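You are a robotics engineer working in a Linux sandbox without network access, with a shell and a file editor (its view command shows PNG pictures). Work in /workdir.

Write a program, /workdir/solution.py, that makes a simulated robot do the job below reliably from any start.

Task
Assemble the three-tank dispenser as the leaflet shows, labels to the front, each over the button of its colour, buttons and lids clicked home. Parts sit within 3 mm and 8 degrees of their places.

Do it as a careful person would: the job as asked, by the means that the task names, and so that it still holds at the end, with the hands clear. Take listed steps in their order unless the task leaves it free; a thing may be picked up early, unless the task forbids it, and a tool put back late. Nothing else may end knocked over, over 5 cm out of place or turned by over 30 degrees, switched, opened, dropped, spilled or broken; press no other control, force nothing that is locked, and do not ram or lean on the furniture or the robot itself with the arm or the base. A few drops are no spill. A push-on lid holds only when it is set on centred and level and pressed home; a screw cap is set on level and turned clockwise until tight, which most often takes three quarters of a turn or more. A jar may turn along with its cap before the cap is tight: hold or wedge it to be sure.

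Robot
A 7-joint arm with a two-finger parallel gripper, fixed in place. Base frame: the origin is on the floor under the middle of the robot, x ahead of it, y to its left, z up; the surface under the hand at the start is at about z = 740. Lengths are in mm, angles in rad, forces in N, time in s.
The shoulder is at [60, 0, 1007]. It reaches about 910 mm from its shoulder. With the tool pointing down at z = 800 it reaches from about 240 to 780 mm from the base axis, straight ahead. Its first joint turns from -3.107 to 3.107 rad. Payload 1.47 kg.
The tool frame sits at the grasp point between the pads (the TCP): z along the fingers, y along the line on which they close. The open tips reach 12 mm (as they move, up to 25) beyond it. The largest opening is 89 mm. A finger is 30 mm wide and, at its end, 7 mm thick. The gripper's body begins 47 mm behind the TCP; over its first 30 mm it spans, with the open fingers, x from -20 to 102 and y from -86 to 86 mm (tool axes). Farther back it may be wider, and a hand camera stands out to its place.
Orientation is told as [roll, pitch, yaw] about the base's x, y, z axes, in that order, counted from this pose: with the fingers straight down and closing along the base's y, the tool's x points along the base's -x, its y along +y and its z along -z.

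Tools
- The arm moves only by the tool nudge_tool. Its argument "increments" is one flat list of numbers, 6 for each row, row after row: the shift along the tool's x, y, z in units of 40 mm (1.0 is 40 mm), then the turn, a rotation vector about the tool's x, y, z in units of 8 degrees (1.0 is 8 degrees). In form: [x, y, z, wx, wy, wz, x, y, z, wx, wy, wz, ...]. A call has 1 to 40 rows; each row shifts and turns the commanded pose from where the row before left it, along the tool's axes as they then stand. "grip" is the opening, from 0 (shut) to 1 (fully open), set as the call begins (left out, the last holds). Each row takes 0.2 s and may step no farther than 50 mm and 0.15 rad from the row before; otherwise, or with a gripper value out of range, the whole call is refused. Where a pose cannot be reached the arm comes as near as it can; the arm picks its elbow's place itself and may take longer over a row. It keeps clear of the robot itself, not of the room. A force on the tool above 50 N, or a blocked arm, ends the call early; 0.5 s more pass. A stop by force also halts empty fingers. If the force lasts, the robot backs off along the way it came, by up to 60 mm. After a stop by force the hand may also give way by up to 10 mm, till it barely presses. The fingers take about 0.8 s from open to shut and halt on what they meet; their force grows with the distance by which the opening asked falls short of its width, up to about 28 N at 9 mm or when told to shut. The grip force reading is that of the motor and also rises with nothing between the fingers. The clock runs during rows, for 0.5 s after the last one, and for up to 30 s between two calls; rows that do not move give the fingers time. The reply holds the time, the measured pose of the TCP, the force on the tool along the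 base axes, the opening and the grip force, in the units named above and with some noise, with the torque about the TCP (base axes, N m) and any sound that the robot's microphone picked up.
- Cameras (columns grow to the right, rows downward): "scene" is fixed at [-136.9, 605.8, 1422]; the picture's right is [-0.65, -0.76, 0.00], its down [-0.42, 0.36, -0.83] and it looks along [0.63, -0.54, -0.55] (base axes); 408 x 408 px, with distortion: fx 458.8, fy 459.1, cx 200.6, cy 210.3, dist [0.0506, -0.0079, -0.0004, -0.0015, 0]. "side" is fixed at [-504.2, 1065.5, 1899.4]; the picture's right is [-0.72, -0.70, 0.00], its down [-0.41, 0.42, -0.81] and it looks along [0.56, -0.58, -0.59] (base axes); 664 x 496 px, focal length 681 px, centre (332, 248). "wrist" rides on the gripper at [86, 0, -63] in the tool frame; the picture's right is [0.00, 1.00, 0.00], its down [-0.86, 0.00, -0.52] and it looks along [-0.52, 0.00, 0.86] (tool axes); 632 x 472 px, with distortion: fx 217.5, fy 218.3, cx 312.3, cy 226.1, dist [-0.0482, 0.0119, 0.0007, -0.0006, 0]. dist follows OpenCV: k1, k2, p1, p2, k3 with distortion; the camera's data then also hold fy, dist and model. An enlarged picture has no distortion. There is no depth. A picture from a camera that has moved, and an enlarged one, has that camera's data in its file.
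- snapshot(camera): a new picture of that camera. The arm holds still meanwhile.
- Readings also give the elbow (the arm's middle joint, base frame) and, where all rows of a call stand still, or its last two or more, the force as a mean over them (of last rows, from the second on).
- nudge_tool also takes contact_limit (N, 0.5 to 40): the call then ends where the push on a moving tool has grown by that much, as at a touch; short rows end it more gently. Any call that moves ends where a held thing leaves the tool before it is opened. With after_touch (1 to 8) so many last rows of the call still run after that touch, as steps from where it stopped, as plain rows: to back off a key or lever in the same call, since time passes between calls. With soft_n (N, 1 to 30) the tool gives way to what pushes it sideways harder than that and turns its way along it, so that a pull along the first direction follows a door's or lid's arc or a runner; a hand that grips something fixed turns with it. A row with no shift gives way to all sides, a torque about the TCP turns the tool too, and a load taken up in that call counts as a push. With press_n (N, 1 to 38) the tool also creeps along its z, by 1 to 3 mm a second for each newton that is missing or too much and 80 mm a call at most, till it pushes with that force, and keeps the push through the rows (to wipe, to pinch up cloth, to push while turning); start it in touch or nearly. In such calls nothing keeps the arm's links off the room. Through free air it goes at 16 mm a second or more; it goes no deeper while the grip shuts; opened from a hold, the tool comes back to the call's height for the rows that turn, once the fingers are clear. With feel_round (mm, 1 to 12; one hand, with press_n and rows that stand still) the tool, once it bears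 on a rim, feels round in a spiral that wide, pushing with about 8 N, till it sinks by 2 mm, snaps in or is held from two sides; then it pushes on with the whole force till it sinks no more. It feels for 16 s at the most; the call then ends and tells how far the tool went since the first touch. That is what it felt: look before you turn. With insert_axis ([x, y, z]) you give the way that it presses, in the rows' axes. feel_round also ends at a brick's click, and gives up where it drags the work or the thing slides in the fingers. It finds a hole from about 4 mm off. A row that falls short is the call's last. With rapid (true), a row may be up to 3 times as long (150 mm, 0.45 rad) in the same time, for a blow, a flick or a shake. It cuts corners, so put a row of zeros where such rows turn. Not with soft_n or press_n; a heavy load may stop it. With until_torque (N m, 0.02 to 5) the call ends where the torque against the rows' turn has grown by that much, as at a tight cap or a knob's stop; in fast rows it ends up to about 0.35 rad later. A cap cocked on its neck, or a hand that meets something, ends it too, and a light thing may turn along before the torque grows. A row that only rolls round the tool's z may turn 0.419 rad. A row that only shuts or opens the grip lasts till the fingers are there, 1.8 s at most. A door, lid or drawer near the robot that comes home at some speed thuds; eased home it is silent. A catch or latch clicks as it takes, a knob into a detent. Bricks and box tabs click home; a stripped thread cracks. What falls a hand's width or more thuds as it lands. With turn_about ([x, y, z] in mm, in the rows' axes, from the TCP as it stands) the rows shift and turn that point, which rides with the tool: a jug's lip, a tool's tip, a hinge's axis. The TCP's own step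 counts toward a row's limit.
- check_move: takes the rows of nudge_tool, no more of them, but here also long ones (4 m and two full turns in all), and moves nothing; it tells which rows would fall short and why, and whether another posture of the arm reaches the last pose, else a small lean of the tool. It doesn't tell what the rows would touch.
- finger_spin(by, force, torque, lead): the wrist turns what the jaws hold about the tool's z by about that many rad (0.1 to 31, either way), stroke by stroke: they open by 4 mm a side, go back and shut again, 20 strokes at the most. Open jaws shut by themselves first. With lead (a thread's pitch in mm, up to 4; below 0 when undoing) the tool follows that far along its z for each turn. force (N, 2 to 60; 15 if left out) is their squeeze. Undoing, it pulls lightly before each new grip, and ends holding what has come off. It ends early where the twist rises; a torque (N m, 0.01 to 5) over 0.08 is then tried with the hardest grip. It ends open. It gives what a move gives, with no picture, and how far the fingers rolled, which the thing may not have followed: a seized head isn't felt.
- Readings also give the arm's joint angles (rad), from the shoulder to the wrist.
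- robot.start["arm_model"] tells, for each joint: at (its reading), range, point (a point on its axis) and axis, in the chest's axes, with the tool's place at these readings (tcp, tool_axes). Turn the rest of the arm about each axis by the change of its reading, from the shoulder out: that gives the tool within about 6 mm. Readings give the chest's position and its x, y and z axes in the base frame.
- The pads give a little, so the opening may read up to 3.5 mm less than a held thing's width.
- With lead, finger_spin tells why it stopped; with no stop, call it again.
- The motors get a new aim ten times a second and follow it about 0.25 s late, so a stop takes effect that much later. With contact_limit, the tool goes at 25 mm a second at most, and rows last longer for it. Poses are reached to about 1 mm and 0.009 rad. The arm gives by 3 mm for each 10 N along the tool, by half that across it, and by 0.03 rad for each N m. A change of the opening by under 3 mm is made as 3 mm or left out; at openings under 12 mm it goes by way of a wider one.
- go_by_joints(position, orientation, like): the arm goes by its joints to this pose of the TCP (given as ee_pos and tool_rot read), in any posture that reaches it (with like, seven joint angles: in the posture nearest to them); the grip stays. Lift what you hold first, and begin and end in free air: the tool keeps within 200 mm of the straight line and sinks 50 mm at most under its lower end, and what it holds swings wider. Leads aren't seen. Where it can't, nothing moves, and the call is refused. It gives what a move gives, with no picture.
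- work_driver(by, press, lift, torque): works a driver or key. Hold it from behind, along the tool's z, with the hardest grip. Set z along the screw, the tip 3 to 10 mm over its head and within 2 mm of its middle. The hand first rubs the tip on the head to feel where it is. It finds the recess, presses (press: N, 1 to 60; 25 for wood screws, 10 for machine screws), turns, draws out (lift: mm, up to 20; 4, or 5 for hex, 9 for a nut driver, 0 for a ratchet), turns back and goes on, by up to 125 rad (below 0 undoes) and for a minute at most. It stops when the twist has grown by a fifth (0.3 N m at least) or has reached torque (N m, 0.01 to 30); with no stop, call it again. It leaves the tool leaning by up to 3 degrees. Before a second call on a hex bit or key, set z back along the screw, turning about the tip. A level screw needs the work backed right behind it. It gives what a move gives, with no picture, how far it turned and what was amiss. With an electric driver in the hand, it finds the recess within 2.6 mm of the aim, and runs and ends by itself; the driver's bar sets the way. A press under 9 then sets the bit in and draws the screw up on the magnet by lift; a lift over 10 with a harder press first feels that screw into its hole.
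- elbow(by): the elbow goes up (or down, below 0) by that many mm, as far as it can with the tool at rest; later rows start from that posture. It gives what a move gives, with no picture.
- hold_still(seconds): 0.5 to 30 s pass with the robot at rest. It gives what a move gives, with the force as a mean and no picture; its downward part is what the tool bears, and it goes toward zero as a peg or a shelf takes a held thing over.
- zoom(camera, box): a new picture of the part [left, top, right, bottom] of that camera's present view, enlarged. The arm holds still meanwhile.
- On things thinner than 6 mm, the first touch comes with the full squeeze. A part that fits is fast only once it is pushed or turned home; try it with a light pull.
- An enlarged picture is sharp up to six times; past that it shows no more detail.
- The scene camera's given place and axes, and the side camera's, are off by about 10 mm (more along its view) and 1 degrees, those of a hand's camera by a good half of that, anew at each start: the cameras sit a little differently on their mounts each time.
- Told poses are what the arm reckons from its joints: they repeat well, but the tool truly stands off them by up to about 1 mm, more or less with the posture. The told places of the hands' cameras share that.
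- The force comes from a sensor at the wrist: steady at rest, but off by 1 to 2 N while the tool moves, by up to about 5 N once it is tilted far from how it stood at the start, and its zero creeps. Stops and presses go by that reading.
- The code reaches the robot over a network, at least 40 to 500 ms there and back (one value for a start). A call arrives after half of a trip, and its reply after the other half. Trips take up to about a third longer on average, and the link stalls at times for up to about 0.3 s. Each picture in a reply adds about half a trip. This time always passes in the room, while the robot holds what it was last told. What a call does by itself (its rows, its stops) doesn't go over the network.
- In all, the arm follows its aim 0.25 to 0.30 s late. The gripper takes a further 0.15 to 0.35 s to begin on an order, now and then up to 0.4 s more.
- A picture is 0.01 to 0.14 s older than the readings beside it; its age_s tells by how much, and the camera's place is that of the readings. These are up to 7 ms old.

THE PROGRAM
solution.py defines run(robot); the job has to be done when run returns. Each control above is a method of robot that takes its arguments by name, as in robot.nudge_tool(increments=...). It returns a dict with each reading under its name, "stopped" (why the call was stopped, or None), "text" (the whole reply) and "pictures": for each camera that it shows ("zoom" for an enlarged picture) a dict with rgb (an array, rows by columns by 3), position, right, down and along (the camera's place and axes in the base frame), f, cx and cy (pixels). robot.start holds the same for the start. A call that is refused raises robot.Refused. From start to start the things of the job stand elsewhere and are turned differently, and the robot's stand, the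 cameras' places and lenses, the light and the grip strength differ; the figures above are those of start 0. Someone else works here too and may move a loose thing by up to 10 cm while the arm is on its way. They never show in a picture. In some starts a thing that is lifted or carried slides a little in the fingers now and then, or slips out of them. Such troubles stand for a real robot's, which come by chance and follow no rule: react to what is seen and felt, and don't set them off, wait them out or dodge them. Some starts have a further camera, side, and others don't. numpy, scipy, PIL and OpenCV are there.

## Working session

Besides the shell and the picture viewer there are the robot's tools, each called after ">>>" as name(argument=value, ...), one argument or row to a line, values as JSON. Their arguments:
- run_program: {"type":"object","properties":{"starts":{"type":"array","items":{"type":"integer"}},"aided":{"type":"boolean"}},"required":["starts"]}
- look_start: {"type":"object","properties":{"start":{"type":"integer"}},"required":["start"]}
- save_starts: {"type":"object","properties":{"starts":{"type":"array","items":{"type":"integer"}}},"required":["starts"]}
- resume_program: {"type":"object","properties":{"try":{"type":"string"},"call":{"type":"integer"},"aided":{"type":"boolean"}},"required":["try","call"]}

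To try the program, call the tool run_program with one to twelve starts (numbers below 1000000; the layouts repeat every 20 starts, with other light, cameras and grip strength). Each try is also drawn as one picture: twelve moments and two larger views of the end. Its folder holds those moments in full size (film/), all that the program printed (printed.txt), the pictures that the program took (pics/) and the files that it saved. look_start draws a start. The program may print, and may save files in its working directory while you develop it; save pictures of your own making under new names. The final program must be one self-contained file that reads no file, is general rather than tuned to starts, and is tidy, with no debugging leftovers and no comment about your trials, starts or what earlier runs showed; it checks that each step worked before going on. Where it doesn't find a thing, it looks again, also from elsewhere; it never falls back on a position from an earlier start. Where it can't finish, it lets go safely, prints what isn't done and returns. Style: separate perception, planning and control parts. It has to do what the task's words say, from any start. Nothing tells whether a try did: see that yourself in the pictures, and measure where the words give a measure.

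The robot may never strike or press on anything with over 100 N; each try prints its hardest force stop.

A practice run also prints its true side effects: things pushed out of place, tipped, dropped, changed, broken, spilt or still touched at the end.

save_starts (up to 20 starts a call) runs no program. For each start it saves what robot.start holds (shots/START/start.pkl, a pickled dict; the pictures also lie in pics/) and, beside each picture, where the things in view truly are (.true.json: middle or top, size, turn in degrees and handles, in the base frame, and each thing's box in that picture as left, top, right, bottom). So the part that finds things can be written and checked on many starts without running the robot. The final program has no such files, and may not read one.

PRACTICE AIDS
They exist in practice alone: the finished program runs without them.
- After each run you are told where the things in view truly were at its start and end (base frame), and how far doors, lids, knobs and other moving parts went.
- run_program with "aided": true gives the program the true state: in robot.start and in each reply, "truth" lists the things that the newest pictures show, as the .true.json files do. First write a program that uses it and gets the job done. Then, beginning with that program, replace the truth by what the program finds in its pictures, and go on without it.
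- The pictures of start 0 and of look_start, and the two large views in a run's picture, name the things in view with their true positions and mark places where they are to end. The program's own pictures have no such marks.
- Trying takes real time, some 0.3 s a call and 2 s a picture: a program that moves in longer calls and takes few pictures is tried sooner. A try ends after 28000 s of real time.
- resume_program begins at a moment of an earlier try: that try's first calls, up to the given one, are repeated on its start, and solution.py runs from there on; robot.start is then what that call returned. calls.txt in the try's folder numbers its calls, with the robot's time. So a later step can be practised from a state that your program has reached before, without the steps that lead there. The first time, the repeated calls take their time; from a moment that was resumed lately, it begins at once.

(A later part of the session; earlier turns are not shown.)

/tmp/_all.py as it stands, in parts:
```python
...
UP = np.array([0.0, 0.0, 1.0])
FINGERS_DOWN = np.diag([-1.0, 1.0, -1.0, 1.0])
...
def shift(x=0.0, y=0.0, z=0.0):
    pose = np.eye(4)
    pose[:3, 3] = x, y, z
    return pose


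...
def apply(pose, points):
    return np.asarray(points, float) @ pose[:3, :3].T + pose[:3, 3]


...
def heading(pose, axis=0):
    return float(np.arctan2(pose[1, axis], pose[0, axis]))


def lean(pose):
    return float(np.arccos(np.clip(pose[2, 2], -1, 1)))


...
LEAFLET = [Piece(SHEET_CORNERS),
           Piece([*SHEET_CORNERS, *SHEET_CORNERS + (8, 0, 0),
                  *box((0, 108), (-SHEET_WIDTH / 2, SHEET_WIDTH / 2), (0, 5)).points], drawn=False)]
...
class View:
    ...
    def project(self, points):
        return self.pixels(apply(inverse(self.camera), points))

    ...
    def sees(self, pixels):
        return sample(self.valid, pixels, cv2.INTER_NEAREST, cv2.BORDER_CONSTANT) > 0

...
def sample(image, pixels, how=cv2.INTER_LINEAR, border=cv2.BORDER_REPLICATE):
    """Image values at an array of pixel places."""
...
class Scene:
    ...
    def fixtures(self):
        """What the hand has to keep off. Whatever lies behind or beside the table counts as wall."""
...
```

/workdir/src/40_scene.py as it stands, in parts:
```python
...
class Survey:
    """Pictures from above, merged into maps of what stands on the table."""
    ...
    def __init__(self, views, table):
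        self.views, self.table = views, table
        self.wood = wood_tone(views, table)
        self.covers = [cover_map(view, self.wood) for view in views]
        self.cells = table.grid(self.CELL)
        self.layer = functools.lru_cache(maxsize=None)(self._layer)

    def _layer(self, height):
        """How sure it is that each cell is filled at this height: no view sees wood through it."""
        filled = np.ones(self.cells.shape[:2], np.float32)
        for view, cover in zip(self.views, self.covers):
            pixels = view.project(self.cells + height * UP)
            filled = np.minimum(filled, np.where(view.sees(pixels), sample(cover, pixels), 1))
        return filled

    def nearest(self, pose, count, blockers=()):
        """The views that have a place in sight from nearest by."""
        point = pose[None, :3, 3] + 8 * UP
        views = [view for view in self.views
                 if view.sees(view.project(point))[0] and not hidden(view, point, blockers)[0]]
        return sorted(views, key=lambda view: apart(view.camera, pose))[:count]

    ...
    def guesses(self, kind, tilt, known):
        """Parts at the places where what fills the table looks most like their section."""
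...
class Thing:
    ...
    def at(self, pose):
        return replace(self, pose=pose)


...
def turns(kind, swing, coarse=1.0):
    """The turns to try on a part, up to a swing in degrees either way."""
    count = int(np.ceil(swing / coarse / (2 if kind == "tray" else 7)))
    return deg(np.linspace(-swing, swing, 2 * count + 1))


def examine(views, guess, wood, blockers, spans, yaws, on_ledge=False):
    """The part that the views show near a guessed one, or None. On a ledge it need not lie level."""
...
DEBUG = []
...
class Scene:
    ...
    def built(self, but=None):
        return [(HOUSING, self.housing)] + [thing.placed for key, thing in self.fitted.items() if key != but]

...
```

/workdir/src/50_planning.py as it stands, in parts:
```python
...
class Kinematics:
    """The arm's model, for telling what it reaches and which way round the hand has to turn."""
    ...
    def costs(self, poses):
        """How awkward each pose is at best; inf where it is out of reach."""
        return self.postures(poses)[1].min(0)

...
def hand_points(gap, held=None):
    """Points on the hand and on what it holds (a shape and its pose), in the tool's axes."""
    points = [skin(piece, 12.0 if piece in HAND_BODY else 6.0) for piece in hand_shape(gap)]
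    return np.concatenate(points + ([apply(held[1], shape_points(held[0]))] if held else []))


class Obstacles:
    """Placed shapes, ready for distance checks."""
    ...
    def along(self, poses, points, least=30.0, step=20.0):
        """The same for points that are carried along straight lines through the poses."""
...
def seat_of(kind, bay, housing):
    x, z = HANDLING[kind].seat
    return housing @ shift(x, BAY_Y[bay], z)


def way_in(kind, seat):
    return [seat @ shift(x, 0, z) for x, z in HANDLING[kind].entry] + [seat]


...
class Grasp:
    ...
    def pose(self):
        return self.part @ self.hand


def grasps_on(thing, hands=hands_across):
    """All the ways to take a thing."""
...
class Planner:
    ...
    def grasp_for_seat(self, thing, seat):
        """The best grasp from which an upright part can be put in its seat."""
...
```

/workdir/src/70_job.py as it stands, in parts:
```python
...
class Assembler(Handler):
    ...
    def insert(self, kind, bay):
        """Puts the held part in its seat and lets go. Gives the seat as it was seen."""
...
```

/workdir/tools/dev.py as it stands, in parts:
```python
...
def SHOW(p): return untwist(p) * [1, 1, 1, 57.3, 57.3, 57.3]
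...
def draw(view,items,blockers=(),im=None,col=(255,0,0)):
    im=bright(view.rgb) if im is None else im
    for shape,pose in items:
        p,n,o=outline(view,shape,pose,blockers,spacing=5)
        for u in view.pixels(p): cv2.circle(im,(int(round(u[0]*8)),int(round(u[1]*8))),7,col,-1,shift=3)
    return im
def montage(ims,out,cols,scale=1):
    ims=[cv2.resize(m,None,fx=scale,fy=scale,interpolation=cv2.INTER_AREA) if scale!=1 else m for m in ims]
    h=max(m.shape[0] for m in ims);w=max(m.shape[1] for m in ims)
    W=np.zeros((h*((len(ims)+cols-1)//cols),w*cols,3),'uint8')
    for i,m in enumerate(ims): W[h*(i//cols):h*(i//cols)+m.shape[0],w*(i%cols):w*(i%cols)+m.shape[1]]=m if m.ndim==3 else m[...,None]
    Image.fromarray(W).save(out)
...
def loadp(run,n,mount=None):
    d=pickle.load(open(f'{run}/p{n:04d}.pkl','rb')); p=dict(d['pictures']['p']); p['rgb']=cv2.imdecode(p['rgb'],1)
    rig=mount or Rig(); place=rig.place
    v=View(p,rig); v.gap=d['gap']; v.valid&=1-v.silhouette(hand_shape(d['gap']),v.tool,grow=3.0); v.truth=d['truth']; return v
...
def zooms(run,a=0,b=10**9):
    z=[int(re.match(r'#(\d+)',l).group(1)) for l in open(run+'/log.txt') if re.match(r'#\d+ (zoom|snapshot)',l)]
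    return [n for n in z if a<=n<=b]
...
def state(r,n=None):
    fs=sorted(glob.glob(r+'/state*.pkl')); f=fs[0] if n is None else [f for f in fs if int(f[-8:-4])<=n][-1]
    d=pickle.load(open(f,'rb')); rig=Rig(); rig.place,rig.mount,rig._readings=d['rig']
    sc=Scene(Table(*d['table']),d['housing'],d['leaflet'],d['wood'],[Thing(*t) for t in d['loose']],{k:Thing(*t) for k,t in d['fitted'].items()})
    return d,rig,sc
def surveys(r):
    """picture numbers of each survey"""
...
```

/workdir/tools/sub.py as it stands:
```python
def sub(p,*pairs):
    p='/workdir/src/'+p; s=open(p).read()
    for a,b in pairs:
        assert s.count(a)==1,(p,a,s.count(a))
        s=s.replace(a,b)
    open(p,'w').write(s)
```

```bash
cd /workdir && cat tools/dev.py tools/sub.py; cat tools/sum.py; ls runs | tail -30; df -h /workdir | tail -1; free -m
```

```text
import glob,pickle,sys,os
_src=''.join(open(f).read() for f in sorted(glob.glob('/workdir/src/[0-9]*.py')))
exec(compile(_src,'/tmp/_all.py','exec')); open('/tmp/_all.py','w').write(_src)
from PIL import Image
def LOG(*a): pass
def SHOW(p): return untwist(p) * [1, 1, 1, 57.3, 57.3, 57.3]
np.set_printoptions(precision=2,suppress=True,linewidth=160)
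def load(f,mount=None,gap=None):
    return View(list(pickle.load(open(f,'rb'))['pictures'].values())[0],mount,gap)
def bright(rgb):
    m=rgb.astype(float); return (255*(m/np.percentile(m,99.5)).clip(0,1)**0.8).astype('uint8')
def draw(view,items,blockers=(),im=None,col=(255,0,0)):
    im=bright(view.rgb) if im is None else im
    for shape,pose in items:
        p,n,o=outline(view,shape,pose,blockers,spacing=5)
        for u in view.pixels(p): cv2.circle(im,(int(round(u[0]*8)),int(round(u[1]*8))),7,col,-1,shift=3)
    return im
def montage(ims,out,cols,scale=1):
    ims=[cv2.resize(m,None,fx=scale,fy=scale,interpolation=cv2.INTER_AREA) if scale!=1 else m for m in ims]
    h=max(m.shape[0] for m in ims);w=max(m.shape[1] for m in ims)
    W=np.zeros((h*((len(ims)+cols-1)//cols),w*cols,3),'uint8')
    for i,m in enumerate(ims): W[h*(i//cols):h*(i//cols)+m.shape[0],w*(i%cols):w*(i%cols)+m.shape[1]]=m if m.ndim==3 else m[...,None]
    Image.fromarray(W).save(out)
def fit_geometry(groups,par,free,widths,calibrate=False,dof=(5,5,1e-3,1e-5,1e-5,0.2)):
    """groups: list of [views,pose,blockers]; fits shape parameters, poses and (maybe) mount, with per-view slack."""
    par=dict(par); nv=sum(len(g[0]) for g in groups); nf=len(free); ng=len(groups)
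    for width in widths:
        N=nf+6*ng+6+6*nv; H=np.zeros((N,N)); b=np.zeros(N); iv=0; tot=cnt=0
        for gi,g in enumerate(groups):
            build=g[2]; shape=build(par); ds={}
            for ki,k in enumerate(free):
                if k.split('_')[0]!=build.__name__: continue
                s2=build({**par,k:par[k]+0.01}); ds[ki]=[((b.points-a.points)/0.01,(b.radius-a.radius)/0.01) for a,b in zip(shape,s2)]
            for v in g[0]:
                P,n,o=outline(v,shape,g[1],[(h[2](par),h[1]) for h in groups if h is not g and h[2].__name__=='H' and g[2].__name__!='H'],spacing=4)
                if len(P)<8: iv+=1; continue
                wp=max(width*v.f/np.median(P[:,2]),0.8); off,st=match_edges(v,P,n,wp)
                w=st*(1-(off/(2.5*wp+.5))**2).clip(0)**2; tot+=w.sum(); cnt+=len(w)
                S=pixel_slopes(v,P,n); J=np.zeros((len(P),N)); tc=inverse(v.camera)@g[1]; Po=apply(inverse(tc),P); So=S[:,:3]@tc[:3,:3]
                for pi,piece in enumerate(shape):
                    m=o==pi
                    if not m.any(): continue
                    q=Po[m]-piece.radius*So[m]/np.linalg.norm(So[m],axis=1)[:,None]
                    sup=So[m]@piece.points.T/np.linalg.norm(So[m],axis=1)[:,None]; idx=np.argsort(-sup,1)[:,:2]
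                    A,B=piece.points[idx[:,0]],piece.points[idx[:,1]]; t=(((q-A)*(B-A)).sum(1)/(((B-A)**2).sum(1)+1e-9)).clip(0,1)[:,None]
                    for k in ds:
                        dV,dr=ds[k][pi]; J[m,k]=(So[m]*((1-t)*dV[idx[:,0]]+t*dV[idx[:,1]])).sum(1)+dr*np.linalg.norm(So[m],axis=1)
                J[:,nf+6*gi:][:,:6]=S@adjoint(tc); J[:,nf+6*ng:][:,:6]=-S; J[:,nf+6*ng+6+6*iv:][:,:6]=-S; iv+=1
                w=w/(1+wp)**2; H+=J.T*w@J; b+=J.T*w@off
        pr=1/np.r_[np.full(nf,2.),np.tile(dof,ng),MOUNT_FREEDOM if calibrate else np.full(6,1e-7),np.tile(POSE_NOISE,nv)]**2
        C=np.linalg.inv(H+np.diag(pr)); x=C@b
        for k,name in enumerate(free): par[name]+=x[k]
        for gi,g in enumerate(groups): g[1]=g[1]@twist(x[nf+6*gi:][:6])
        if calibrate: m=groups[0][0][0].mount; m[:]=m@twist(x[nf+6*ng:][:6])
    print('match',round(tot/cnt,2),' '.join(f'{k}={par[k]:.2f}({np.sqrt(C[i,i]):.2f})' for i,k in enumerate(free)))
    print(' view slack rms',x[nf+6*ng+6:].reshape(-1,6).std(0)*[1,1,1,1e3,1e3,1e3])
    for g in groups: print(' pose',g[2].__name__,g[1][:3,3],np.degrees(untwist(g[1])[3:]))
    return par
def loadp(run,n,mount=None):
    d=pickle.load(open(f'{run}/p{n:04d}.pkl','rb')); p=dict(d['pictures']['p']); p['rgb']=cv2.imdecode(p['rgb'],1)
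    rig=mount or Rig(); place=rig.place
    v=View(p,rig); v.gap=d['gap']; v.valid&=1-v.silhouette(hand_shape(d['gap']),v.tool,grow=3.0); v.truth=d['truth']; return v
import re
def zooms(run,a=0,b=10**9):
    z=[int(re.match(r'#(\d+)',l).group(1)) for l in open(run+'/log.txt') if re.match(r'#\d+ (zoom|snapshot)',l)]
    return [n for n in z if a<=n<=b]
def true_things(views):
    T={}
    for v in views:
        for t in v.truth or []: T[(t['name'],tuple(t['centre']))]=t
    out=[]
    for t in T.values():
        k=t['name'].split()[-1]
        if k not in SHAPES or (k=='tray' and 'drip' not in t['name']): continue
        P=shift(*t['centre'][:2],t['foot_top_z'][0])@turn(z=deg(t['yaw']+90))
        if k=='tray': P=P@shift(15)
        if k=='button': P=P@shift(-6)
        th=Thing(k,P); th.name=t['name']; out.append(th)
    return out
def survey_run(r,n=16):
    m,H,L=cal(r)[:3]; V=[loadp(r,k,m) for k in zooms(r)[:n]]
    t=find_table([V],H[2,3]); S=Survey(V,t); return V,S,H
def cal(r):
    c=list(pickle.load(open(r+'/cal.pkl','rb'))); rig=Rig()
    if isinstance(c[0],tuple): rig.place,rig.mount=c[0]
    else: rig.mount=c[0]
    return [rig]+c[1:]
def state(r,n=None):
    fs=sorted(glob.glob(r+'/state*.pkl')); f=fs[0] if n is None else [f for f in fs if int(f[-8:-4])<=n][-1]
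    d=pickle.load(open(f,'rb')); rig=Rig(); rig.place,rig.mount,rig._readings=d['rig']
    sc=Scene(Table(*d['table']),d['housing'],d['leaflet'],d['wood'],[Thing(*t) for t in d['loose']],{k:Thing(*t) for k,t in d['fitted'].items()})
    return d,rig,sc
def surveys(r):
    """picture numbers of each survey"""
    out=[];cur=[]
    for l in open(r+'/log.txt'):
        m=re.match(r'#(\d+) zoom (\[[^\]]*\])',l)
        if m and m.group(2) in ('[6, 57, 322, 293]','[310, 57, 626, 293]'): cur.append(int(m.group(1)))
        if l.startswith('SURVEY'): out.append(cur); cur=[]
    return out
def sub(p,*pairs):
    p='/workdir/src/'+p; s=open(p).read()
    for a,b in pairs:
        assert s.count(a)==1,(p,a,s.count(a))
        s=s.replace(a,b)
    open(p,'w').write(s)
import re,sys
for r in sys.argv[1:]:
    L=open(r+'/log.txt').read().split('\n'); n=0; out=[]; step=''; last=''
    for l in L:
        m=re.match(r'#(\d+)',l); n=int(m[1]) if m else n
        if l.startswith('====='): step=l[6:]
        l=re.sub(r' stops so far.*| \(the readings.*|; the commanded.*','',l)
        if re.search(r'REFUSED|^TROUBLE|NOWAY|^  gone|CRASH|Error|heard:thud|passed its|SLID|^INJECT|^ASIDE|on ledges',l):
            t=(l if not m else l[-70:])[:110]
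            if l.startswith('ASIDE'): t=l[:l.index('[')]
            if 'SLID' in l: t='SLID '+l[7:100]
            if 'NOWAY' in l and 'NOWAY' in last: out[-1]+='+'
            else: out.append(f'  {n} {step}|{t}')
            last=l
    print('##',r,L[-2][:60],'calls',n,'swings',sum('go_by' in l for l in L),'surveys',sum(l.startswith('SURVEY') for l in L))
    for o in out[:24]: print(o)
    if len(out)>24: print('  ...',len(out))
023_start9
024_start12
024_start13
024_start14
024_start15
024_start16
024_start9
025_start15
025_start17
025_start18
025_start19
025_start2
025_start5
026_start21
026_start27
026_start30
026_start33
027_start27
028_start20
028_start23
028_start26
028_start28
028_start31
028_start39
029_start20
029_start23
029_start26
029_start28
029_start31
029_start39
/dev/vda        252G   11G   71G  13% /
               total        used        free      shared  buff/cache   available
Mem:            3984         332        3702          13         146        3651
Swap:              0           0           0
```

```bash
cd /workdir && for r in 029_start26 029_start20 029_start31; do echo == $r; grep -n -E "^(SURVEY|TROUBLE|INJECT|=====|ASIDE|PICK|  on ledges|END)" runs/$r/log.txt | cut -c1-210 | head -48; done
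```

```text
== 029_start26
39:SURVEY [('tray', 0, 413.0, 238.0, 0.67), ('tank', 0, 622.0, 184.0, 0.82), ('tank', 0, 628.0, 348.0, 0.73), ('tank', 0, 618.0, 442.0, 0.69), ('lid', 0, 505.0, -223.0, 0.84), ('lid', 0, 455.0, -382.0, 0.76), (
46:===== tray 1
47:PICK button 0 [323.94 -66.97 740.  ] cost 0.58 gap 40 [316.97 -66.31 767.85  -0.    -0.    -5.36]
62:ASIDE button 0 [ 353.88 -186.96  740.  ] [ 347.01 -186.83  767.7     0.23   -0.     -0.28]
70:PICK tray 0 [412.77 238.4  740.  ] cost 0.69 gap 28 [347.83 241.28 767.96   0.     0.    -2.54]
88:INJECT drop tray 18 of 22
93:TROUBLE tray 1 injected: the held thing left the tool 
97:===== tray 1
134:  on ledges []
135:SURVEY [('tank', 0, 622.0, 184.0, 0.84), ('tank', 180, 628.0, 349.0, 0.8), ('tank', 0, 618.0, 442.0, 0.69), ('lid', 0, 505.0, -223.0, 0.85), ('lid', 0, 455.0, -382.0, 0.84), ('lid', 0, 438.0, -314.0, 0.79),
177:  on ledges []
178:SURVEY [('tank', 0, 622.0, 184.0, 0.77), ('tank', 0, 627.0, 349.0, 0.74), ('tank', 0, 619.0, 442.0, 0.67), ('lid', 0, 455.0, -382.0, 0.8), ('lid', 0, 438.0, -313.0, 0.77), ('lid', 0, 505.0, -222.0, 0.7), ('
217:  on ledges []
218:  on ledges []
219:  on ledges []
220:SURVEY [('tank', 0, 623.0, 184.0, 0.82), ('tank', 0, 618.0, 442.0, 0.78), ('tank', 180, 628.0, 349.0, 0.83), ('lid', 0, 505.0, -223.0, 0.84), ('lid', 0, 455.0, -382.0, 0.82), ('lid', 0, 438.0, -314.0, 0.76)
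236:TROUBLE tray 1 no tray for the middle bay is in sight 
238:===== tray 1
274:  on ledges []
275:SURVEY [('tank', 0, 622.0, 184.0, 0.84), ('tank', 180, 628.0, 349.0, 0.8), ('tank', 0, 618.0, 442.0, 0.68), ('lid', 0, 505.0, -223.0, 0.85), ('lid', 0, 455.0, -382.0, 0.84), ('lid', 0, 438.0, -314.0, 0.74),
291:TROUBLE tray 1 no tray for the middle bay is in sight 
293:===== button 0
329:  on ledges []
330:  on ledges []
331:  on ledges []
332:SURVEY [('tank', 0, 622.0, 184.0, 0.84), ('tank', 180, 628.0, 349.0, 0.79), ('tank', 0, 618.0, 442.0, 0.69), ('lid', 0, 505.0, -223.0, 0.84), ('lid', 0, 455.0, -382.0, 0.83), ('lid', 0, 438.0, -314.0, 0.72)
374:  on ledges []
375:SURVEY [('tank', 0, 622.0, 184.0, 0.78), ('tank', 0, 627.0, 349.0, 0.73), ('tank', 0, 619.0, 442.0, 0.68), ('lid', 0, 455.0, -382.0, 0.83), ('lid', 0, 438.0, -314.0, 0.8), ('lid', 0, 505.0, -222.0, 0.72), (
391:PICK button 0 [ 329.25 -266.65  740.  ] cost 0.91 gap 40 [ 323.19 -263.15  767.85   -0.     -0.    -30.02]
399:TROUBLE button 0 the button is no longer where it was 
402:===== button 0
== 029_start20
41:SURVEY [('tray', 0, 404.0, 251.0, 0.66), ('tank', 0, 508.0, 134.0, 0.84), ('tank', 0, 624.0, 259.0, 0.82), ('tank', 0, 540.0, 374.0, 0.73), ('lid', 0, 385.0, -177.0, 0.81), ('lid', 0, 438.0, -430.0, 0.79), (
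46:===== tray 1
47:PICK valve 0 [ 358.41 -105.71  740.  ] cost 0.11 gap 26 [ 358.41 -105.71  807.92   -0.     -0.    -75.08]
63:ASIDE valve 0 [ 535.92 -385.28  740.  ] [ 535.7  -385.12  807.5    -0.     -0.      0.2 ]
71:PICK valve 0 [443.61 -61.49 740.  ] cost 0.0 gap 26 [ 443.61  -61.49  807.92    0.     -0.   -165.09]
89:ASIDE valve 0 [521.75 259.74 740.  ] [521.86 260.09 807.8    0.11   0.     0.48]
96:PICK tray 0 [403.9  251.41 740.  ] cost 0.68 gap 28 [338.9  251.54 767.96   0.     0.    -0.12]
113:INJECT drop tray 17 of 33
118:TROUBLE tray 1 injected: the held thing left the tool 
122:===== tray 1
159:  on ledges []
160:SURVEY [('tray', 0, 414.0, 77.0, 0.49), ('tank', 0, 624.0, 259.0, 0.83), ('tank', 0, 508.0, 134.0, 0.81), ('tank', 0, 540.0, 374.0, 0.75), ('lid', 0, 491.0, -243.0, 0.79), ('lid', 0, 438.0, -430.0, 0.78), (
195:SURVEY [('tray', 0, 414.0, 76.0, 0.5), ('tank', 0, 624.0, 260.0, 0.79), ('tank', 0, 508.0, 134.0, 0.79), ('tank', 0, 541.0, 374.0, 0.78), ('lid', 0, 438.0, -430.0, 0.78), ('lid', 0, 385.0, -177.0, 0.76), ('
205:PICK tray 0 [414.16  76.29 740.  ] cost 1.11 gap 28 [349.21  78.82 767.96   0.     0.    -2.23]
211:TROUBLE tray 1 something has been moved 
213:===== tray 1
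250:  on ledges []
251:SURVEY [('tray', 0, 414.0, 77.0, 0.49), ('tank', 0, 624.0, 259.0, 0.84), ('tank', 0, 508.0, 134.0, 0.8), ('tank', 0, 540.0, 374.0, 0.75), ('lid', 0, 491.0, -243.0, 0.8), ('lid', 0, 438.0, -430.0, 0.79), ('l
287:SURVEY [('tray', 0, 414.0, 76.0, 0.49), ('tank', 0, 507.0, 134.0, 0.79), ('tank', 0, 624.0, 260.0, 0.78), ('tank', 0, 540.0, 374.0, 0.77), ('lid', 0, 438.0, -430.0, 0.77), ('lid', 0, 385.0, -176.0, 0.72), (
297:PICK tray 0 [414.01  76.15 740.  ] cost 4.11 gap 28 [349.06  78.74 767.96   0.     0.    -2.28]
315:TROUBLE tray 1 the tray has slid too far in the fingers 
317:ASIDE tray 0 [386.68 199.91 740.  ] [326.86 202.08 765.34  -0.45   5.19  -0.28]
318:INJECT drop tray 18 of 22
325:===== tray 1
362:  on ledges []
363:SURVEY [('tray', 0, 402.0, 161.0, 0.5), ('tank', 0, 624.0, 259.0, 0.83), ('tank', 0, 508.0, 134.0, 0.82), ('tank', 0, 540.0, 374.0, 0.75), ('lid', 0, 438.0, -430.0, 0.78), ('lid', 0, 492.0, -243.0, 0.78), (
398:SURVEY [('tray', 0, 402.0, 159.0, 0.52), ('tank', 0, 624.0, 259.0, 0.78), ('tank', 0, 508.0, 134.0, 0.77), ('tank', 0, 541.0, 374.0, 0.76), ('lid', 0, 438.0, -430.0, 0.78), ('lid', 0, 385.0, -177.0, 0.76), 
408:PICK tray 0 [401.87 158.59 740.  ] cost 0.83 gap 28 [336.87 159.   767.96   0.    -0.    -0.36]
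414:TROUBLE tray 1 something has been moved 
416:===== tray 1
452:  on ledges []
453:SURVEY [('tray', 0, 402.0, 163.0, 0.51), ('tank', 0, 624.0, 259.0, 0.82), ('tank', 0, 508.0, 134.0, 0.79), ('tank', 0, 541.0, 374.0, 0.75), ('lid', 0, 491.0, -243.0, 0.81), ('lid', 0, 438.0, -430.0, 0.79), 
488:SURVEY [('tray', 0, 402.0, 159.0, 0.5), ('tank', 0, 508.0, 134.0, 0.8), ('tank', 0, 624.0, 259.0, 0.79), ('tank', 0, 540.0, 374.0, 0.78), ('lid', 0, 438.0, -430.0, 0.77), ('lid', 0, 385.0, -177.0, 0.73), ('
498:PICK tray 0 [402.15 158.73 740.  ] cost 3.84 gap 28 [337.15 159.03 767.96  -0.    -0.    -0.27]
513:INJECT drop tray 24 of 26
518:TROUBLE tray 1 injected: the held thing left the tool 
522:===== tray 1
550:SURVEY [('tray', 0, 418.0, -58.0, 0.61), ('tank', 0, 508.0, 134.0, 0.84), ('tank', 0, 624.0, 259.0, 0.84), ('tank', 0, 540.0, 374.0, 0.76), ('lid', 0, 492.0, -243.0, 0.8), ('lid', 0, 438.0, -430.0, 0.79), (
560:PICK lid 0 [ 378.85 -177.56  740.  ] cost 1.7 gap 31.5 [ 378.83 -177.8   778.84   -6.52   -6.14  -93.28]
575:ASIDE lid 0 [386.66 184.91 740.  ] [387.37 185.01 779.4   -3.15  -7.6  -44.22]
577:TROUBLE tray 1 stopped in row 10: the force on the tool passed its limit at 75 N (the readings are from after the stop); the commanded pose is now the measured one 
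579:ASIDE lid 0 [386.66 184.91 740.  ] [387.37 185.01 779.4   -3.15  -7.6  -44.22]
584:===== tray 1
609:SURVEY [('tray', 0, 428.0, -26.0, 0.48), ('tank', 0, 508.0, 134.0, 0.88), ('tank', 0, 624.0, 259.0, 0.82), ('tank', 0, 540.0, 374.0, 0.76), ('lid', 0, 438.0, -430.0, 0.78), ('lid', 0, 491.0, -243.0, 0.78), 
619:PICK lid 0 [ 410.76 -130.55  740.  ] cost 1.52 gap 31.5 [ 410.76 -130.55  777.      0.      0.    171.79]
630:TROUBLE tray 1 the hand met something on its way 
633:===== tray 1
658:SURVEY [('tray', 0, 430.0, -26.0, 0.47), ('tank', 0, 508.0, 134.0, 0.85), ('tank', 0, 624.0, 259.0, 0.82), ('tank', 0, 540.0, 374.0, 0.75), ('lid', 0, 438.0, -430.0, 0.78), ('lid', 0, 491.0, -243.0, 0.77), 
== 029_start31
36:SURVEY [('tray', 0, 335.0, 304.0, 0.62), ('tank', 0, 510.0, 313.0, 0.8), ('tank', 0, 467.0, 199.0, 0.79), ('tank', 0, 508.0, 449.0, 0.74), ('lid', 0, 414.0, -270.0, 0.87), ('lid', 0, 336.0, -278.0, 0.84), ('
45:===== tray 1
46:PICK tray 0 [335.18 304.11 740.  ] cost 1.23 gap 28 [275.72 323.8  769.81   1.28   7.93 -18.29]
61:INJECT drop tray 26 of 26
66:TROUBLE tray 1 injected: the held thing left the tool 
68:ASIDE tray 0 [331.21 247.72 740.  ] [310.28 188.58 769.6   -4.77   6.79  70.06]
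77:===== tray 1
105:SURVEY [('tray', 0, 335.0, 249.0, 0.7), ('tank', 0, 510.0, 313.0, 0.8), ('tank', 0, 467.0, 199.0, 0.76), ('tank', 0, 507.0, 449.0, 0.72), ('lid', 0, 336.0, -278.0, 0.86), ('lid', 0, 414.0, -270.0, 0.84), ('
123:PICK tray 0 [334.56 249.31 740.  ] cost 0.83 gap 28 [313.01 190.5  769.81  -4.88   6.98  69.75]
141:TROUBLE tray 1 the tray has slid too far in the fingers 
143:ASIDE tray 0 [331.21 247.72 740.  ] [309.07 187.78 769.61  -3.31   4.51  69.6 ]
151:===== tray 1
152:PICK tray 0 [331.21 247.72 740.  ] cost 3.83 gap 28 [309.84 188.84 769.81  -4.89   6.98  69.94]
193:===== button 0
194:PICK button 0 [ 238.74 -279.1   740.  ] cost 0.7 gap 40 [ 231.75 -279.56  767.85   -0.      0.      3.73]
210:INJECT drop button 29 of 34
215:TROUBLE button 0 injected: the held thing left the tool 
219:===== button 0
247:SURVEY [('tank', 0, 510.0, 313.0, 0.82), ('tank', 0, 467.0, 199.0, 0.77), ('tank', 0, 507.0, 449.0, 0.76), ('lid', 0, 336.0, -278.0, 0.87), ('lid', 0, 414.0, -270.0, 0.86), ('lid', 0, 388.0, -178.0, 0.81), 
265:PICK button -90 [337.41  40.66 750.  ] cost 2.37 gap 40 [330.66  59.94 770.19 -18.48 -26.06 -68.98]
282:ASIDE button 0 [331.24 217.72 740.  ] [338.35 236.94 761.13 -36.78  51.99  63.17]
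316:SURVEY [('tank', 0, 510.0, 313.0, 0.8), ('tank', 0, 467.0, 199.0, 0.8), ('tank', 0, 508.0, 449.0, 0.74), ('lid', 0, 336.0, -278.0, 0.86), ('lid', 0, 414.0, -270.0, 0.85), ('lid', 0, 388.0, -178.0, 0.75), ('
334:PICK button 0 [331.42 216.01 740.  ] cost 1.38 gap 40 [329.67 211.7  769.7   -4.74   7.04  67.73]
371:===== button 1
372:PICK button 0 [ 281.49 -370.94  740.  ] cost 0.17 gap 40 [ 274.93 -373.37  767.85   -0.      0.     20.33]
411:===== button 2
412:PICK button 0 [ 267.05 -197.51  740.  ] cost 0.38 gap 40 [ 260.05 -197.63  767.85    0.     -0.      1.02]
450:===== valve 0
451:PICK valve 0 [ 402.32 -513.94  740.  ] cost 0.05 gap 26 [ 402.32 -513.94  807.92    0.      0.    -89.95]
468:INJECT drop valve 12 of 14
473:TROUBLE valve 0 injected: the held thing left the tool 
476:===== valve 0
513:  on ledges []
514:SURVEY [('tank', 0, 510.0, 313.0, 0.8), ('tank', 0, 467.0, 199.0, 0.78), ('tank', 0, 508.0, 449.0, 0.75), ('lid', 0, 336.0, -278.0, 0.86), ('lid', 0, 414.0, -270.0, 0.86), ('lid', 0, 388.0, -178.0, 0.83), (
553:  on ledges []
554:SURVEY [('tank', 0, 510.0, 313.0, 0.78), ('tank', 0, 507.0, 449.0, 0.78), ('tank', 0, 467.0, 199.0, 0.74), ('lid', 0, 414.0, -270.0, 0.85), ('lid', 0, 336.0, -278.0, 0.85), ('lid', 0, 388.0, -178.0, 0.76), 
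590:  on ledges []
591:SURVEY [('tank', 0, 510.0, 313.0, 0.83), ('tank', 0, 467.0, 199.0, 0.82), ('tank', 0, 507.0, 449.0, 0.79), ('lid', 0, 414.0, -270.0, 0.86), ('lid', 0, 388.0, -178.0, 0.85), ('lid', 0, 336.0, -278.0, 0.82), 
614:PICK valve 0 [ 426.59 -413.94  740.  ] cost 0.07 gap 26 [ 426.59 -413.94  807.92   -0.     -0.    -89.95]
652:===== valve 1
653:PICK valve 0 [545.74 -30.08 740.  ] cost 2.43 gap 26 [ 548.61  -25.09  811.09  -16.73   -9.67 -119.04]
689:===== valve 2
690:PICK tray 0 [431.15  -5.69 745.  ] cost 1.75 gap 28 [366.15  -5.56 772.96  -0.    -0.    -0.12]
707:ASIDE tray 0 [331.21 247.72 740.  ] [308.86 187.1  767.7    0.04  -0.27  69.66]
715:TROUBLE valve 2 the tray has to go back in first 
718:===== tray 1
755:  on ledges []
756:SURVEY [('tray', 0, 334.0, 248.0, 0.67), ('tank', 0, 510.0, 313.0, 0.81), ('tank', 0, 507.0, 449.0, 0.76), ('tank', 0, 467.0, 199.0, 0.75), ('lid', 0, 336.0, -278.0, 0.86), ('lid', 0, 414.0, -270.0, 0.86), 
```

```bash
cd /workdir && sed -n '123,142p;756,900p' runs/029_start31/log.txt | grep -v -E "^#[0-9]+ zoom \[(6|310), 57" | sed -E 's/ J \[[^]]*\]//; s/incre=//' | cut -c1-200 | grep -E "hold|TROUBLE|PICK|ASIDE|gripped|zoom|lowered|felt|driven" | head -60
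```

```text
PICK tray 0 [334.56 249.31 740.  ] cost 0.83 gap 28 [313.01 190.5  769.81  -4.88   6.98  69.75]
#129 zoom [160, 175, 475, 410] T drip tray [327.0, 236.0, 752.0] rel [-55.3, 2.3, 55.1] yaw -20.0 tilt 0 
#132 zoom [120, 176, 517, 472] T drip tray [327.0, 236.0, 752.0] rel [-50.8, 1.3, 10.5] yaw -20.0 tilt 0 
#134 zoom [116, 170, 520, 472] T drip tray [327.0, 236.0, 752.0] rel [-51.0, 1.1, 10.7] yaw -20.0 tilt 0 
  gripped 0.63 220 [-0.23  0.18  0.08  0.    0.21  0.42]
#137 zoom [113, 164, 525, 472] T drip tray [317.0, -5.0, 766.0] rel [-51.2, -0.1, 14.0] yaw -90.0 tilt 3 
  hold 0.65 212 [ 0.   -0.03 -2.91  0.15  2.54 -0.02] | slid 0.68 211 [-0.08 -0.07 -2.98  0.17  2.66 -0.04] 
TROUBLE tray 1 the tray has slid too far in the fingers 
#748 zoom [177, 91, 513, 341] T green push button [410.0, 75.0, 824.0] rel [-9.5, 52.4, 158.1] yaw -89.0 tilt 90 
#751 zoom [197, 146, 435, 323] T yellow push button [410.0, -5.0, 824.0] rel [-62.2, 1.0, 164.8] yaw -90.0 tilt 90 
#754 zoom [183, 143, 451, 344] T valve [450.0, -6.0, 838.0] rel [-78.4, 0.4, 149.3] yaw -138.0 tilt 0 
#758 zoom [120, 92, 456, 343] T pink push button [410.0, -85.0, 824.0] rel [-11.5, -50.7, 158.2] yaw -90.0 tilt 90 
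#796 zoom [178, 92, 513, 343] T green push button [410.0, 75.0, 824.0] rel [-10.9, 53.0, 157.3] yaw -89.0 tilt 90 
#799 zoom [197, 146, 434, 324] T yellow push button [410.0, -5.0, 824.0] rel [-62.7, 0.3, 164.0] yaw -90.0 tilt 90 
#802 zoom [181, 143, 450, 344] T valve [450.0, -6.0, 838.0] rel [-78.2, -1.0, 148.7] yaw -138.0 tilt 0 
#806 zoom [120, 92, 456, 343] T pink push button [410.0, -85.0, 824.0] rel [-11.5, -50.7, 158.3] yaw -90.0 tilt 90 
#810 zoom [227, 167, 406, 300] T green label tank [509.0, 313.0, 785.0] rel [-37.8, -0.2, 135.3] yaw -159.0 tilt 0 
#813 zoom [227, 168, 405, 301] T pink label tank [506.0, 449.0, 785.0] rel [-38.3, -0.4, 135.3] yaw 133.0 tilt 0 
#816 zoom [227, 168, 405, 301] T pink label tank [506.0, 449.0, 785.0] rel [-40.1, 1.1, 135.6] yaw 133.0 tilt 0 
PICK tray 0 [334.59 248.07 740.  ] cost 1.2 gap 28 [ 310.63  187.65  767.96    0.      0.   -111.63]
#823 zoom [59, 0, 582, 390] T drip tray [327.0, 235.0, 752.0] rel [50.1, -2.5, 60.7] yaw -20.0 tilt 0 
#827 zoom [4, 0, 621, 460] T drip tray [327.0, 235.0, 752.0] rel [50.1, -0.1, 16.1] yaw -20.0 tilt 0 
#829 zoom [0, 0, 632, 472] T drip tray [327.0, 235.0, 752.0] rel [50.2, 0.3, 16.0] yaw -20.0 tilt 0 
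  gripped 0.65 233 [ 0.72 -0.87 -0.07 -0.29 -0.06 -0.21]
ASIDE tray 0 [331.21 247.72 740.  ] [ 308.34  186.13  768.1    -0.25    0.24 -109.74]
#832 zoom [0, 0, 632, 472] T drip tray [325.0, 233.0, 779.0] rel [50.4, -0.5, 15.7] yaw -20.0 tilt 0 
  hold 0.74 228 [ 0.99  0.12  1.48  0.01 -0.64  0.19] | slid 0.53 198 [ -2.69  -0.11  15.86   0.14 -25.22  -0.12] 
PICK tray 0 [331.21 247.72 740.  ] cost 2.67 gap 28 [ 312.8   196.99  772.12  -28.69  -20.11 -107.08]
#843 zoom [0, 0, 632, 472] T drip tray [325.0, 232.0, 752.0] rel [64.0, -0.5, 37.8] yaw -20.0 tilt 0 
#846 zoom [0, 0, 632, 472] T drip tray [325.0, 232.0, 752.0] rel [43.2, -0.8, -1.8] yaw -20.0 tilt 0 
#848 zoom [0, 0, 632, 472] T drip tray [325.0, 232.0, 752.0] rel [43.3, -1.1, -2.2] yaw -21.0 tilt 0 
  gripped 0.0 0 [-0.05  0.7   0.52 -0.15 -0.42  0.42]
ASIDE tray 0 [331.21 247.72 740.  ] [ 313.26  197.13  772.    -29.3   -20.17 -107.37]
#851 zoom [0, 0, 632, 472] T drip tray [326.0, 234.0, 778.0] rel [43.7, -1.0, -2.1] yaw -20.0 tilt 0 
  hold 0.0 0 [ 0. -0. -0.  0. -0.  0.] | slid 0.0 0 [ 1.1  -0.06 -0.67  0.02  3.    0.01] 
TROUBLE tray 1 it can't be told how the tray lies in the fingers 
```

```bash
cd /workdir && cat > /tmp/t1.py <<'E'
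exec(open('/workdir/tools/dev.py').read())
r='runs/029_start31'
print([f[-8:-4] for f in sorted(glob.glob(r+'/state*.pkl'))])
d,rig,sc=state(r,870)
K=Kinematics(d['start']); P=Planner(K,sc)
print([(t.kind,t.pose[:3,3].round().tolist()) for t in sc.loose], list(sc.fitted))
tray=[t for t in sc.loose if t.kind=='tray'][0]
seat=seat_of('tray',1,sc.housing)
for o in grasps_on(tray):
    if o.hand[1,1]>0:
        pts=hand_points(23); poses=[p@o.hand for p in way_in('tray',seat)]; poses.insert(0,shift(z=50)@poses[0])
        print(SHOW(o.hand@FINGERS_DOWN)[3:],K.costs([o.pose,shift(z=115)@o.pose]),K.costs(poses),Obstacles(sc.fixtures()).along(poses,pts,5.0),
          Obstacles(sc.fixtures()).along([shift(z=115)@o.pose,shift(z=4)@o.pose],hand_points(28),16.),Obstacles([t.placed for t in sc.loose if t is not tray]).along([shift(z=115)@o.pose,shift(z=4)@o.pose],hand_points(28),16.))
print(P.grasp_for_seat(tray,seat))
E
python3 /tmp/t1.py
```

```text
['0054', '0071', '0080', '0137', '0145', '0176', '0194', '0197', '0331', '0364', '0395', '0413', '0415', '0605', '0634', '0655', '0657', '0851', '0858', '0948', '0955', '1063', '1070', '1179', '1186', '1294', '1301', '1409', '1416', '1471', '1472', '1527', '1528', '1617', '1651', '1679', '1706', '1740', '1772', '1807', '1810', '2058', '2060', '2075', '2082', '2085', '2088', '2091', '2146', '2147', '2150']
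[('tank', [510.0, 313.0, 740.0]), ('tank', [507.0, 449.0, 740.0]), ('tank', [467.0, 199.0, 740.0]), ('lid', [414.0, -270.0, 740.0]), ('lid', [336.0, -278.0, 740.0]), ('lid', [388.0, -178.0, 740.0]), ('ring', [552.0, 133.0, 740.0]), ('ring', [589.0, 78.0, 740.0]), ('ring', [291.0, 127.0, 740.0])] [('button', 0), ('button', 1), ('button', 2), ('valve', 0), ('valve', 1)]Traceback (most recent call last):
  File "/tmp/t1.py", line 7, in <module>
    tray=[t for t in sc.loose if t.kind=='tray'][0]
         ~~~~~~~~~~~~~~~~~~~~~~~~~~~~~~~~~~~~~~~^^^
IndexError: list index out of range
```

```bash
cd /workdir && sed -i "s/state(r,870)/state(r,858)/" /tmp/t1.py && python3 /tmp/t1.py 2>&1 | tail -12 | cut -c1-260
```

```text
['0054', '0071', '0080', '0137', '0145', '0176', '0194', '0197', '0331', '0364', '0395', '0413', '0415', '0605', '0634', '0655', '0657', '0851', '0858', '0948', '0955', '1063', '1070', '1179', '1186', '1294', '1301', '1409', '1416', '1471', '1472', '1527', '15
[('tank', [510.0, 313.0, 740.0]), ('tank', [507.0, 449.0, 740.0]), ('tank', [467.0, 199.0, 740.0]), ('lid', [414.0, -270.0, 740.0]), ('lid', [336.0, -278.0, 740.0]), ('lid', [388.0, -178.0, 740.0]), ('ring', [552.0, 133.0, 740.0]), ('ring', [589.0, 78.0, 740.0
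Traceback (most recent call last):
  File "/tmp/t1.py", line 7, in <module>
    tray=[t for t in sc.loose if t.kind=='tray'][0]
         ~~~~~~~~~~~~~~~~~~~~~~~~~~~~~~~~~~~~~~~^^^
IndexError: list index out of range
```

```bash
cd /workdir && sed -i "s/state(r,858)/state(r,657)/; /^print(\[f/d; /^print(\[(t.kind/d" /tmp/t1.py && python3 /tmp/t1.py 2>&1 | tail -12 | cut -c1-260
```

```text
[0. 0. 0.] [0.32 0.02] [ inf  inf 0.89 0.85] 3.0204718950553797 16.0 16.0
[ 0. -8.  0.] [0.72 0.35] [ inf  inf 1.23 1.2 ] 4.412003673580557 16.0 16.0
[0. 8. 0.] [0.39 0.04] [1.14 1.38 0.55 0.53] -3.870591023743941 16.0 16.0
[  0. -16.   0.] [1.   0.67] [inf inf inf inf] 5.0 16.0 16.0
[ 0. 16.  0.] [0.28 0.13] [0.78 0.99 0.47 0.46] -9.405311300685753 16.0 16.0
[  0. -24.   0.] [inf inf] [inf inf inf inf] 5.0 16.0 16.0
[  0. -30.   0.] [1.65  inf] [inf inf inf inf] 5.0 16.0 16.0
None
```

```bash
cd /workdir && cp -r src src_v5 && cat > /tmp/e1.py <<'E'
exec(open('/workdir/tools/sub.py').read())
sub('40_scene.py',
("""        self.layer = functools.lru_cache(maxsize=None)(self._layer)

    def _layer(self, height):
        \"\"\"How sure it is that each cell is filled at this height: no view sees wood through it.\"\"\"
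        filled = np.ones(self.cells.shape[:2], np.float32)
        for view, cover in zip(self.views, self.covers):
            pixels = view.project(self.cells + height * UP)
            filled = np.minimum(filled, np.where(view.sees(pixels), sample(cover, pixels), 1))
        return filled
""","""        self._layers = {}

    def layer(self, height):
        \"\"\"How sure it is that each cell is filled at this height: no view sees wood through it.\"\"\"
        if height not in self._layers:
            filled = np.ones(self.cells.shape[:2], np.float32)
            for view, cover in zip(self.views, self.covers):
                pixels = view.project(self.cells + height * UP)
                filled = np.minimum(filled, np.where(view.sees(pixels), sample(cover, pixels), 1))
            self._layers[height] = filled
        return self._layers[height]
"""))
E
python3 /tmp/e1.py
cat > /tmp/t2.py <<'E'
exec(open('/workdir/tools/dev.py').read())
import time,resource
for r,idx in (('runs/029_start26',(1,2,3)),('runs/029_start20',(1,2,5,9,10,11))):
    SV=surveys(r)
    for i in idx:
        d,rig,sc=state(r,SV[i][0]); V=[loadp(r,k,rig) for k in SV[i]]
        tr=[t for v in V for t in (v.truth or []) if t['name']=='drip tray']
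        print(r,i,len(V),'truth',tr[0]['centre'],tr[0]['yaw'],tr[0]['tilt'] if tr else None)
        S=Survey(V,sc.table); known=[(LEAFLET,sc.leaflet),*sc.built()]
        G=S.guesses('tray',0,known)
        for g in G[:4]:
            t0=time.time()
            vs=S.nearest(g.ground,4,known)
            a=examine(vs,g,S.wood,known,(6,6,0),turns('tray',4)); na=DEBUG[-1]
            b=examine(vs,g.at(shift(z=9)@g.pose),S.wood,known,(12,12,9),turns('tray',6),True); nb=DEBUG[-1]
            print('  guess',apply(g.pose,(-15,0,12)).round(),round(np.degrees(heading(g.pose))),'| flat',a is not None,na.notes,'| free',b is not None,nb.notes,apply(nb.pose,(-15,0,12)).round(),round(np.degrees(heading(nb.pose))),round(np.degrees(lean(nb.pose))),round(time.time()-t0,1))
print(resource.getrusage(0).ru_maxrss/1e3)
E
python3 /tmp/t2.py 2>&1 | cut -c1-200
```

```text
runs/029_start26 1 16 truth [369.0, 24.0, 760.0] -90.0 1
  guess [354.  21. 752.] 0 | flat False (0.28, 0.98, 0.51, 0.01) | free True (0.69, 1.0, 0.52, 0.01) [369.  24. 761.] 0 2 0.4
  guess [386.  45. 752.] 180 | flat False (0.24, 1.0, 0.5, 0.01) | free True (0.5, 1.0, 0.49, 0.01) [400.  29. 767.] 180 2 0.4
  guess [386.  -3. 752.] 180 | flat False (0.26, 0.98, 0.47, 0.01) | free True (0.51, 1.0, 0.51, 0.01) [400.  14. 767.] -180 1 0.4
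  guess [378.  20. 752.] 10 | flat False (0.39, 1.0, 0.53, 0.01) | free True (0.63, 1.0, 0.52, 0.01) [370.  24. 761.] 1 2 0.3
runs/029_start26 2 16 truth [369.0, 24.0, 760.0] -90.0 1
  guess [354.  19. 752.] 0 | flat False (0.26, 0.94, 0.5, 0.01) | free True (0.68, 1.0, 0.52, 0.01) [369.  24. 761.] 0 2 0.4
  guess [394.  40. 752.] 175 | flat False (0.45, 1.0, 0.48, 0.01) | free True (0.6, 1.0, 0.49, 0.01) [399.  24. 761.] -180 1 0.4
  guess [386.  -5. 752.] 180 | flat False (0.22, 0.94, 0.47, 0.01) | free False (0.45, 0.99, 0.5, 0.01) [398.  10. 768.] 180 2 0.3
  guess [378.  18. 752.] 10 | flat False (0.38, 1.0, 0.51, 0.01) | free True (0.62, 1.0, 0.5, 0.01) [370.  24. 761.] 1 1 0.4
runs/029_start26 3 16 truth [369.0, 24.0, 760.0] -90.0 1
  guess [390.  23. 752.] 180 | flat True (0.45, 1.0, 0.55, 0.01) | free True (0.6, 1.0, 0.54, 0.01) [400.  23. 759.] -180 5 0.4
  guess [270. 478. 752.] 5 | flat False (0.6, 1.0, 0.54, 0.01) | free False (0.6, 1.0, 0.54, 0.01) [400.  23. 759.] -180 5 0.0
  guess [ 270. -570.  752.] 5 | flat False (0.6, 1.0, 0.54, 0.01) | free False (0.6, 1.0, 0.54, 0.01) [400.  23. 759.] -180 5 0.0
  guess [ 304. -350.  752.] 175 | flat False (0.6, 1.0, 0.54, 0.01) | free False (0.6, 1.0, 0.54, 0.01) [400.  23. 759.] -180 5 0.0
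runs/029_start20 1 16 truth [398.0, 81.0, 757.0] -92.0 5
  guess [400.  81. 752.] 0 | flat True (0.49, 1.0, 0.61, 0.01) | free True (0.66, 1.0, 0.6, 0.01) [399.  80. 759.] -2 2 0.4
  guess [427.  57. 752.] 180 | flat False (0.38, 1.0, 0.58, 0.01) | free True (0.47, 1.0, 0.58, 0.01) [428.  70. 753.] 177 3 0.3
  guess [428. 105. 752.] 180 | flat False (0.37, 0.88, 0.56, 0.01) | free False (0.45, 0.91, 0.57, 0.01) [430.  89. 754.] 178 1 0.3
  guess [376.  79. 752.] 0 | flat False (0.16, 0.86, 0.51, 0.01) | free False (0.33, 0.98, 0.57, 0.01) [393.  78. 757.] 3 3 0.3
runs/029_start20 2 16 truth [398.0, 81.0, 757.0] -92.0 5
  guess [400.  79. 752.] 0 | flat True (0.5, 1.0, 0.61, 0.01) | free True (0.71, 1.0, 0.6, 0.01) [398.  81. 759.] -2 5 0.4
  guess [429.  53. 752.] 180 | flat False (0.35, 0.99, 0.58, 0.01) | free True (0.49, 0.99, 0.59, 0.01) [428.  69. 760.] 178 1 0.3
  guess [432. 103. 752.] 180 | flat False (0.37, 0.89, 0.57, 0.01) | free False (0.45, 0.94, 0.56, 0.01) [429.  87. 767.] 178 2 0.3
  guess [376.  81. 752.] 0 | flat False (0.16, 0.85, 0.5, 0.01) | free False (0.31, 0.95, 0.58, 0.01) [393.  79. 761.] 4 1 0.4
runs/029_start20 5 16 truth [386.0, 160.0, 756.0] -91.0 4
  guess [386. 161. 752.] 0 | flat True (0.5, 1.0, 0.61, 0.01) | free True (0.7, 1.0, 0.61, 0.01) [386. 160. 757.] 0 3 0.4
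  guess [416. 187. 752.] 180 | flat False (0.34, 0.88, 0.56, 0.01) | free False (0.39, 0.88, 0.57, 0.01) [418. 172. 752.] 180 3 0.3
  guess [414. 137. 752.] 180 | flat False (0.37, 0.86, 0.58, 0.01) | free True (0.55, 0.87, 0.57, 0.01) [418. 151. 763.] 179 3 0.3
  guess [416. 113. 752.] 180 | flat False (0.28, 0.68, 0.53, 0.01) | free False (0.44, 0.76, 0.55, 0.01) [418. 131. 767.] 179 4 0.3
runs/029_start20 9 16 truth [403.0, -55.0, 759.0] -92.0 5
  guess [401. -55. 752.] 0 | flat True (0.61, 1.0, 0.56, 0.01) | free True (0.77, 1.0, 0.55, 0.01) [403. -56. 759.] -2 4 0.3
  guess [433. -31. 752.] 180 | flat False (0.37, 1.0, 0.51, 0.01) | free True (0.48, 1.0, 0.5, 0.01) [435. -45. 769.] 178 2 0.3
  guess [431. -81. 752.] 180 | flat False (0.43, 1.0, 0.52, 0.01) | free True (0.48, 1.0, 0.54, 0.01) [434. -68. 752.] 178 3 0.3
  guess [ 427. -106.  752.] 175 | flat False (0.32, 0.9, 0.39, 0.01) | free True (0.48, 0.93, 0.42, 0.01) [435. -93. 772.] 178 4 0.3
runs/029_start20 10 16 truth [413.0, -23.0, 765.0] -95.0 8
  guess [409. -26. 752.] -5 | flat True (0.48, 0.99, 0.6, 0.01) | free True (0.63, 1.0, 0.59, 0.01) [413. -23. 765.] -5 2 0.4
  guess [405. -50. 752.] -5 | flat False (0.35, 0.92, 0.59, 0.01) | free True (0.52, 0.95, 0.57, 0.01) [412. -37. 767.] -5 1 0.3
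  guess [433.  -3. 752.] 180 | flat False (0.2, 0.98, 0.55, 0.01) | free True (0.52, 1.0, 0.55, 0.01) [444. -20. 765.] 175 0 0.3
  guess [433. -76. 752.] 175 | flat False (0.31, 0.95, 0.51, 0.01) | free False (0.43, 0.89, 0.49, 0.01) [440. -66. 774.] 175 5 0.3
runs/029_start20 11 16 truth [414.0, -23.0, 765.0] -95.0 8
  guess [409. -26. 752.] -5 | flat True (0.47, 1.0, 0.62, 0.01) | free True (0.65, 1.0, 0.61, 0.01) [413. -23. 764.] -5 4 0.3
  guess [435. -54. 752.] 175 | flat False (0.36, 0.98, 0.59, 0.01) | free True (0.51, 1.0, 0.58, 0.01) [442. -40. 767.] 175 1 0.3
  guess [441.  -4. 752.] 175 | flat False (0.36, 1.0, 0.59, 0.01) | free True (0.5, 1.0, 0.57, 0.01) [444. -20. 765.] 175 0 0.3
  guess [433. -78. 752.] 175 | flat False (0.3, 0.94, 0.53, 0.01) | free False (0.42, 0.89, 0.5, 0.01) [440. -67. 773.] 175 4 0.3
445.952
```

```bash
cd /workdir && grep -n -E "^  gone" runs/029_start20/log.txt | cut -c1-120; sed -n '41p;195p' runs/029_start20/log.txt | grep -o "('ring[^)]*)" ; grep -c "  gone" runs/02[0-6]*/log.txt | grep -v ":0"; cat > /tmp/t4.py <<'E'
exec(open('/workdir/tools/dev.py').read())
r='runs/029_start20'
n=[k for k in zooms(r)]
L=open(r+'/log.txt').read().split('\n')
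i=[j for j,l in enumerate(L) if l.startswith('  gone')][0]
k=int(re.match(r'#(\d+)',L[i-1]).group(1)); d,rig,sc=state(r,k+1)
v=loadp(r,k,rig)
print([(t['name'],t['centre']) for t in v.truth if 'ring' in t['name']])
im=draw(v,[t.placed for t in sc.loose if t.kind=='ring'])
montage([im],'/tmp/a.png',1,1.5)
E
python3 /tmp/t4.py
```

```text
210:  gone ring [292.74 193.99 756.  ] 0.015089053
413:  gone ring [292.68 196.34 756.  ] 0.0
('ring', 0, 650.0, 97.0, 0.85)
('ring', 0, 609.0, 181.0, 0.85)
('ring', 0, 433.0, 105.0, 0.84)
('ring', 0, 650.0, 97.0, 0.87)
('ring', 0, 609.0, 181.0, 0.84)
('ring', 90, 293.0, 194.0, 0.47)
[('seal ring', [609.0, 182.0, 744.0]), ('seal ring', [650.0, 98.0, 744.0]), ('seal ring', [438.0, 105.0, 744.0])]
```

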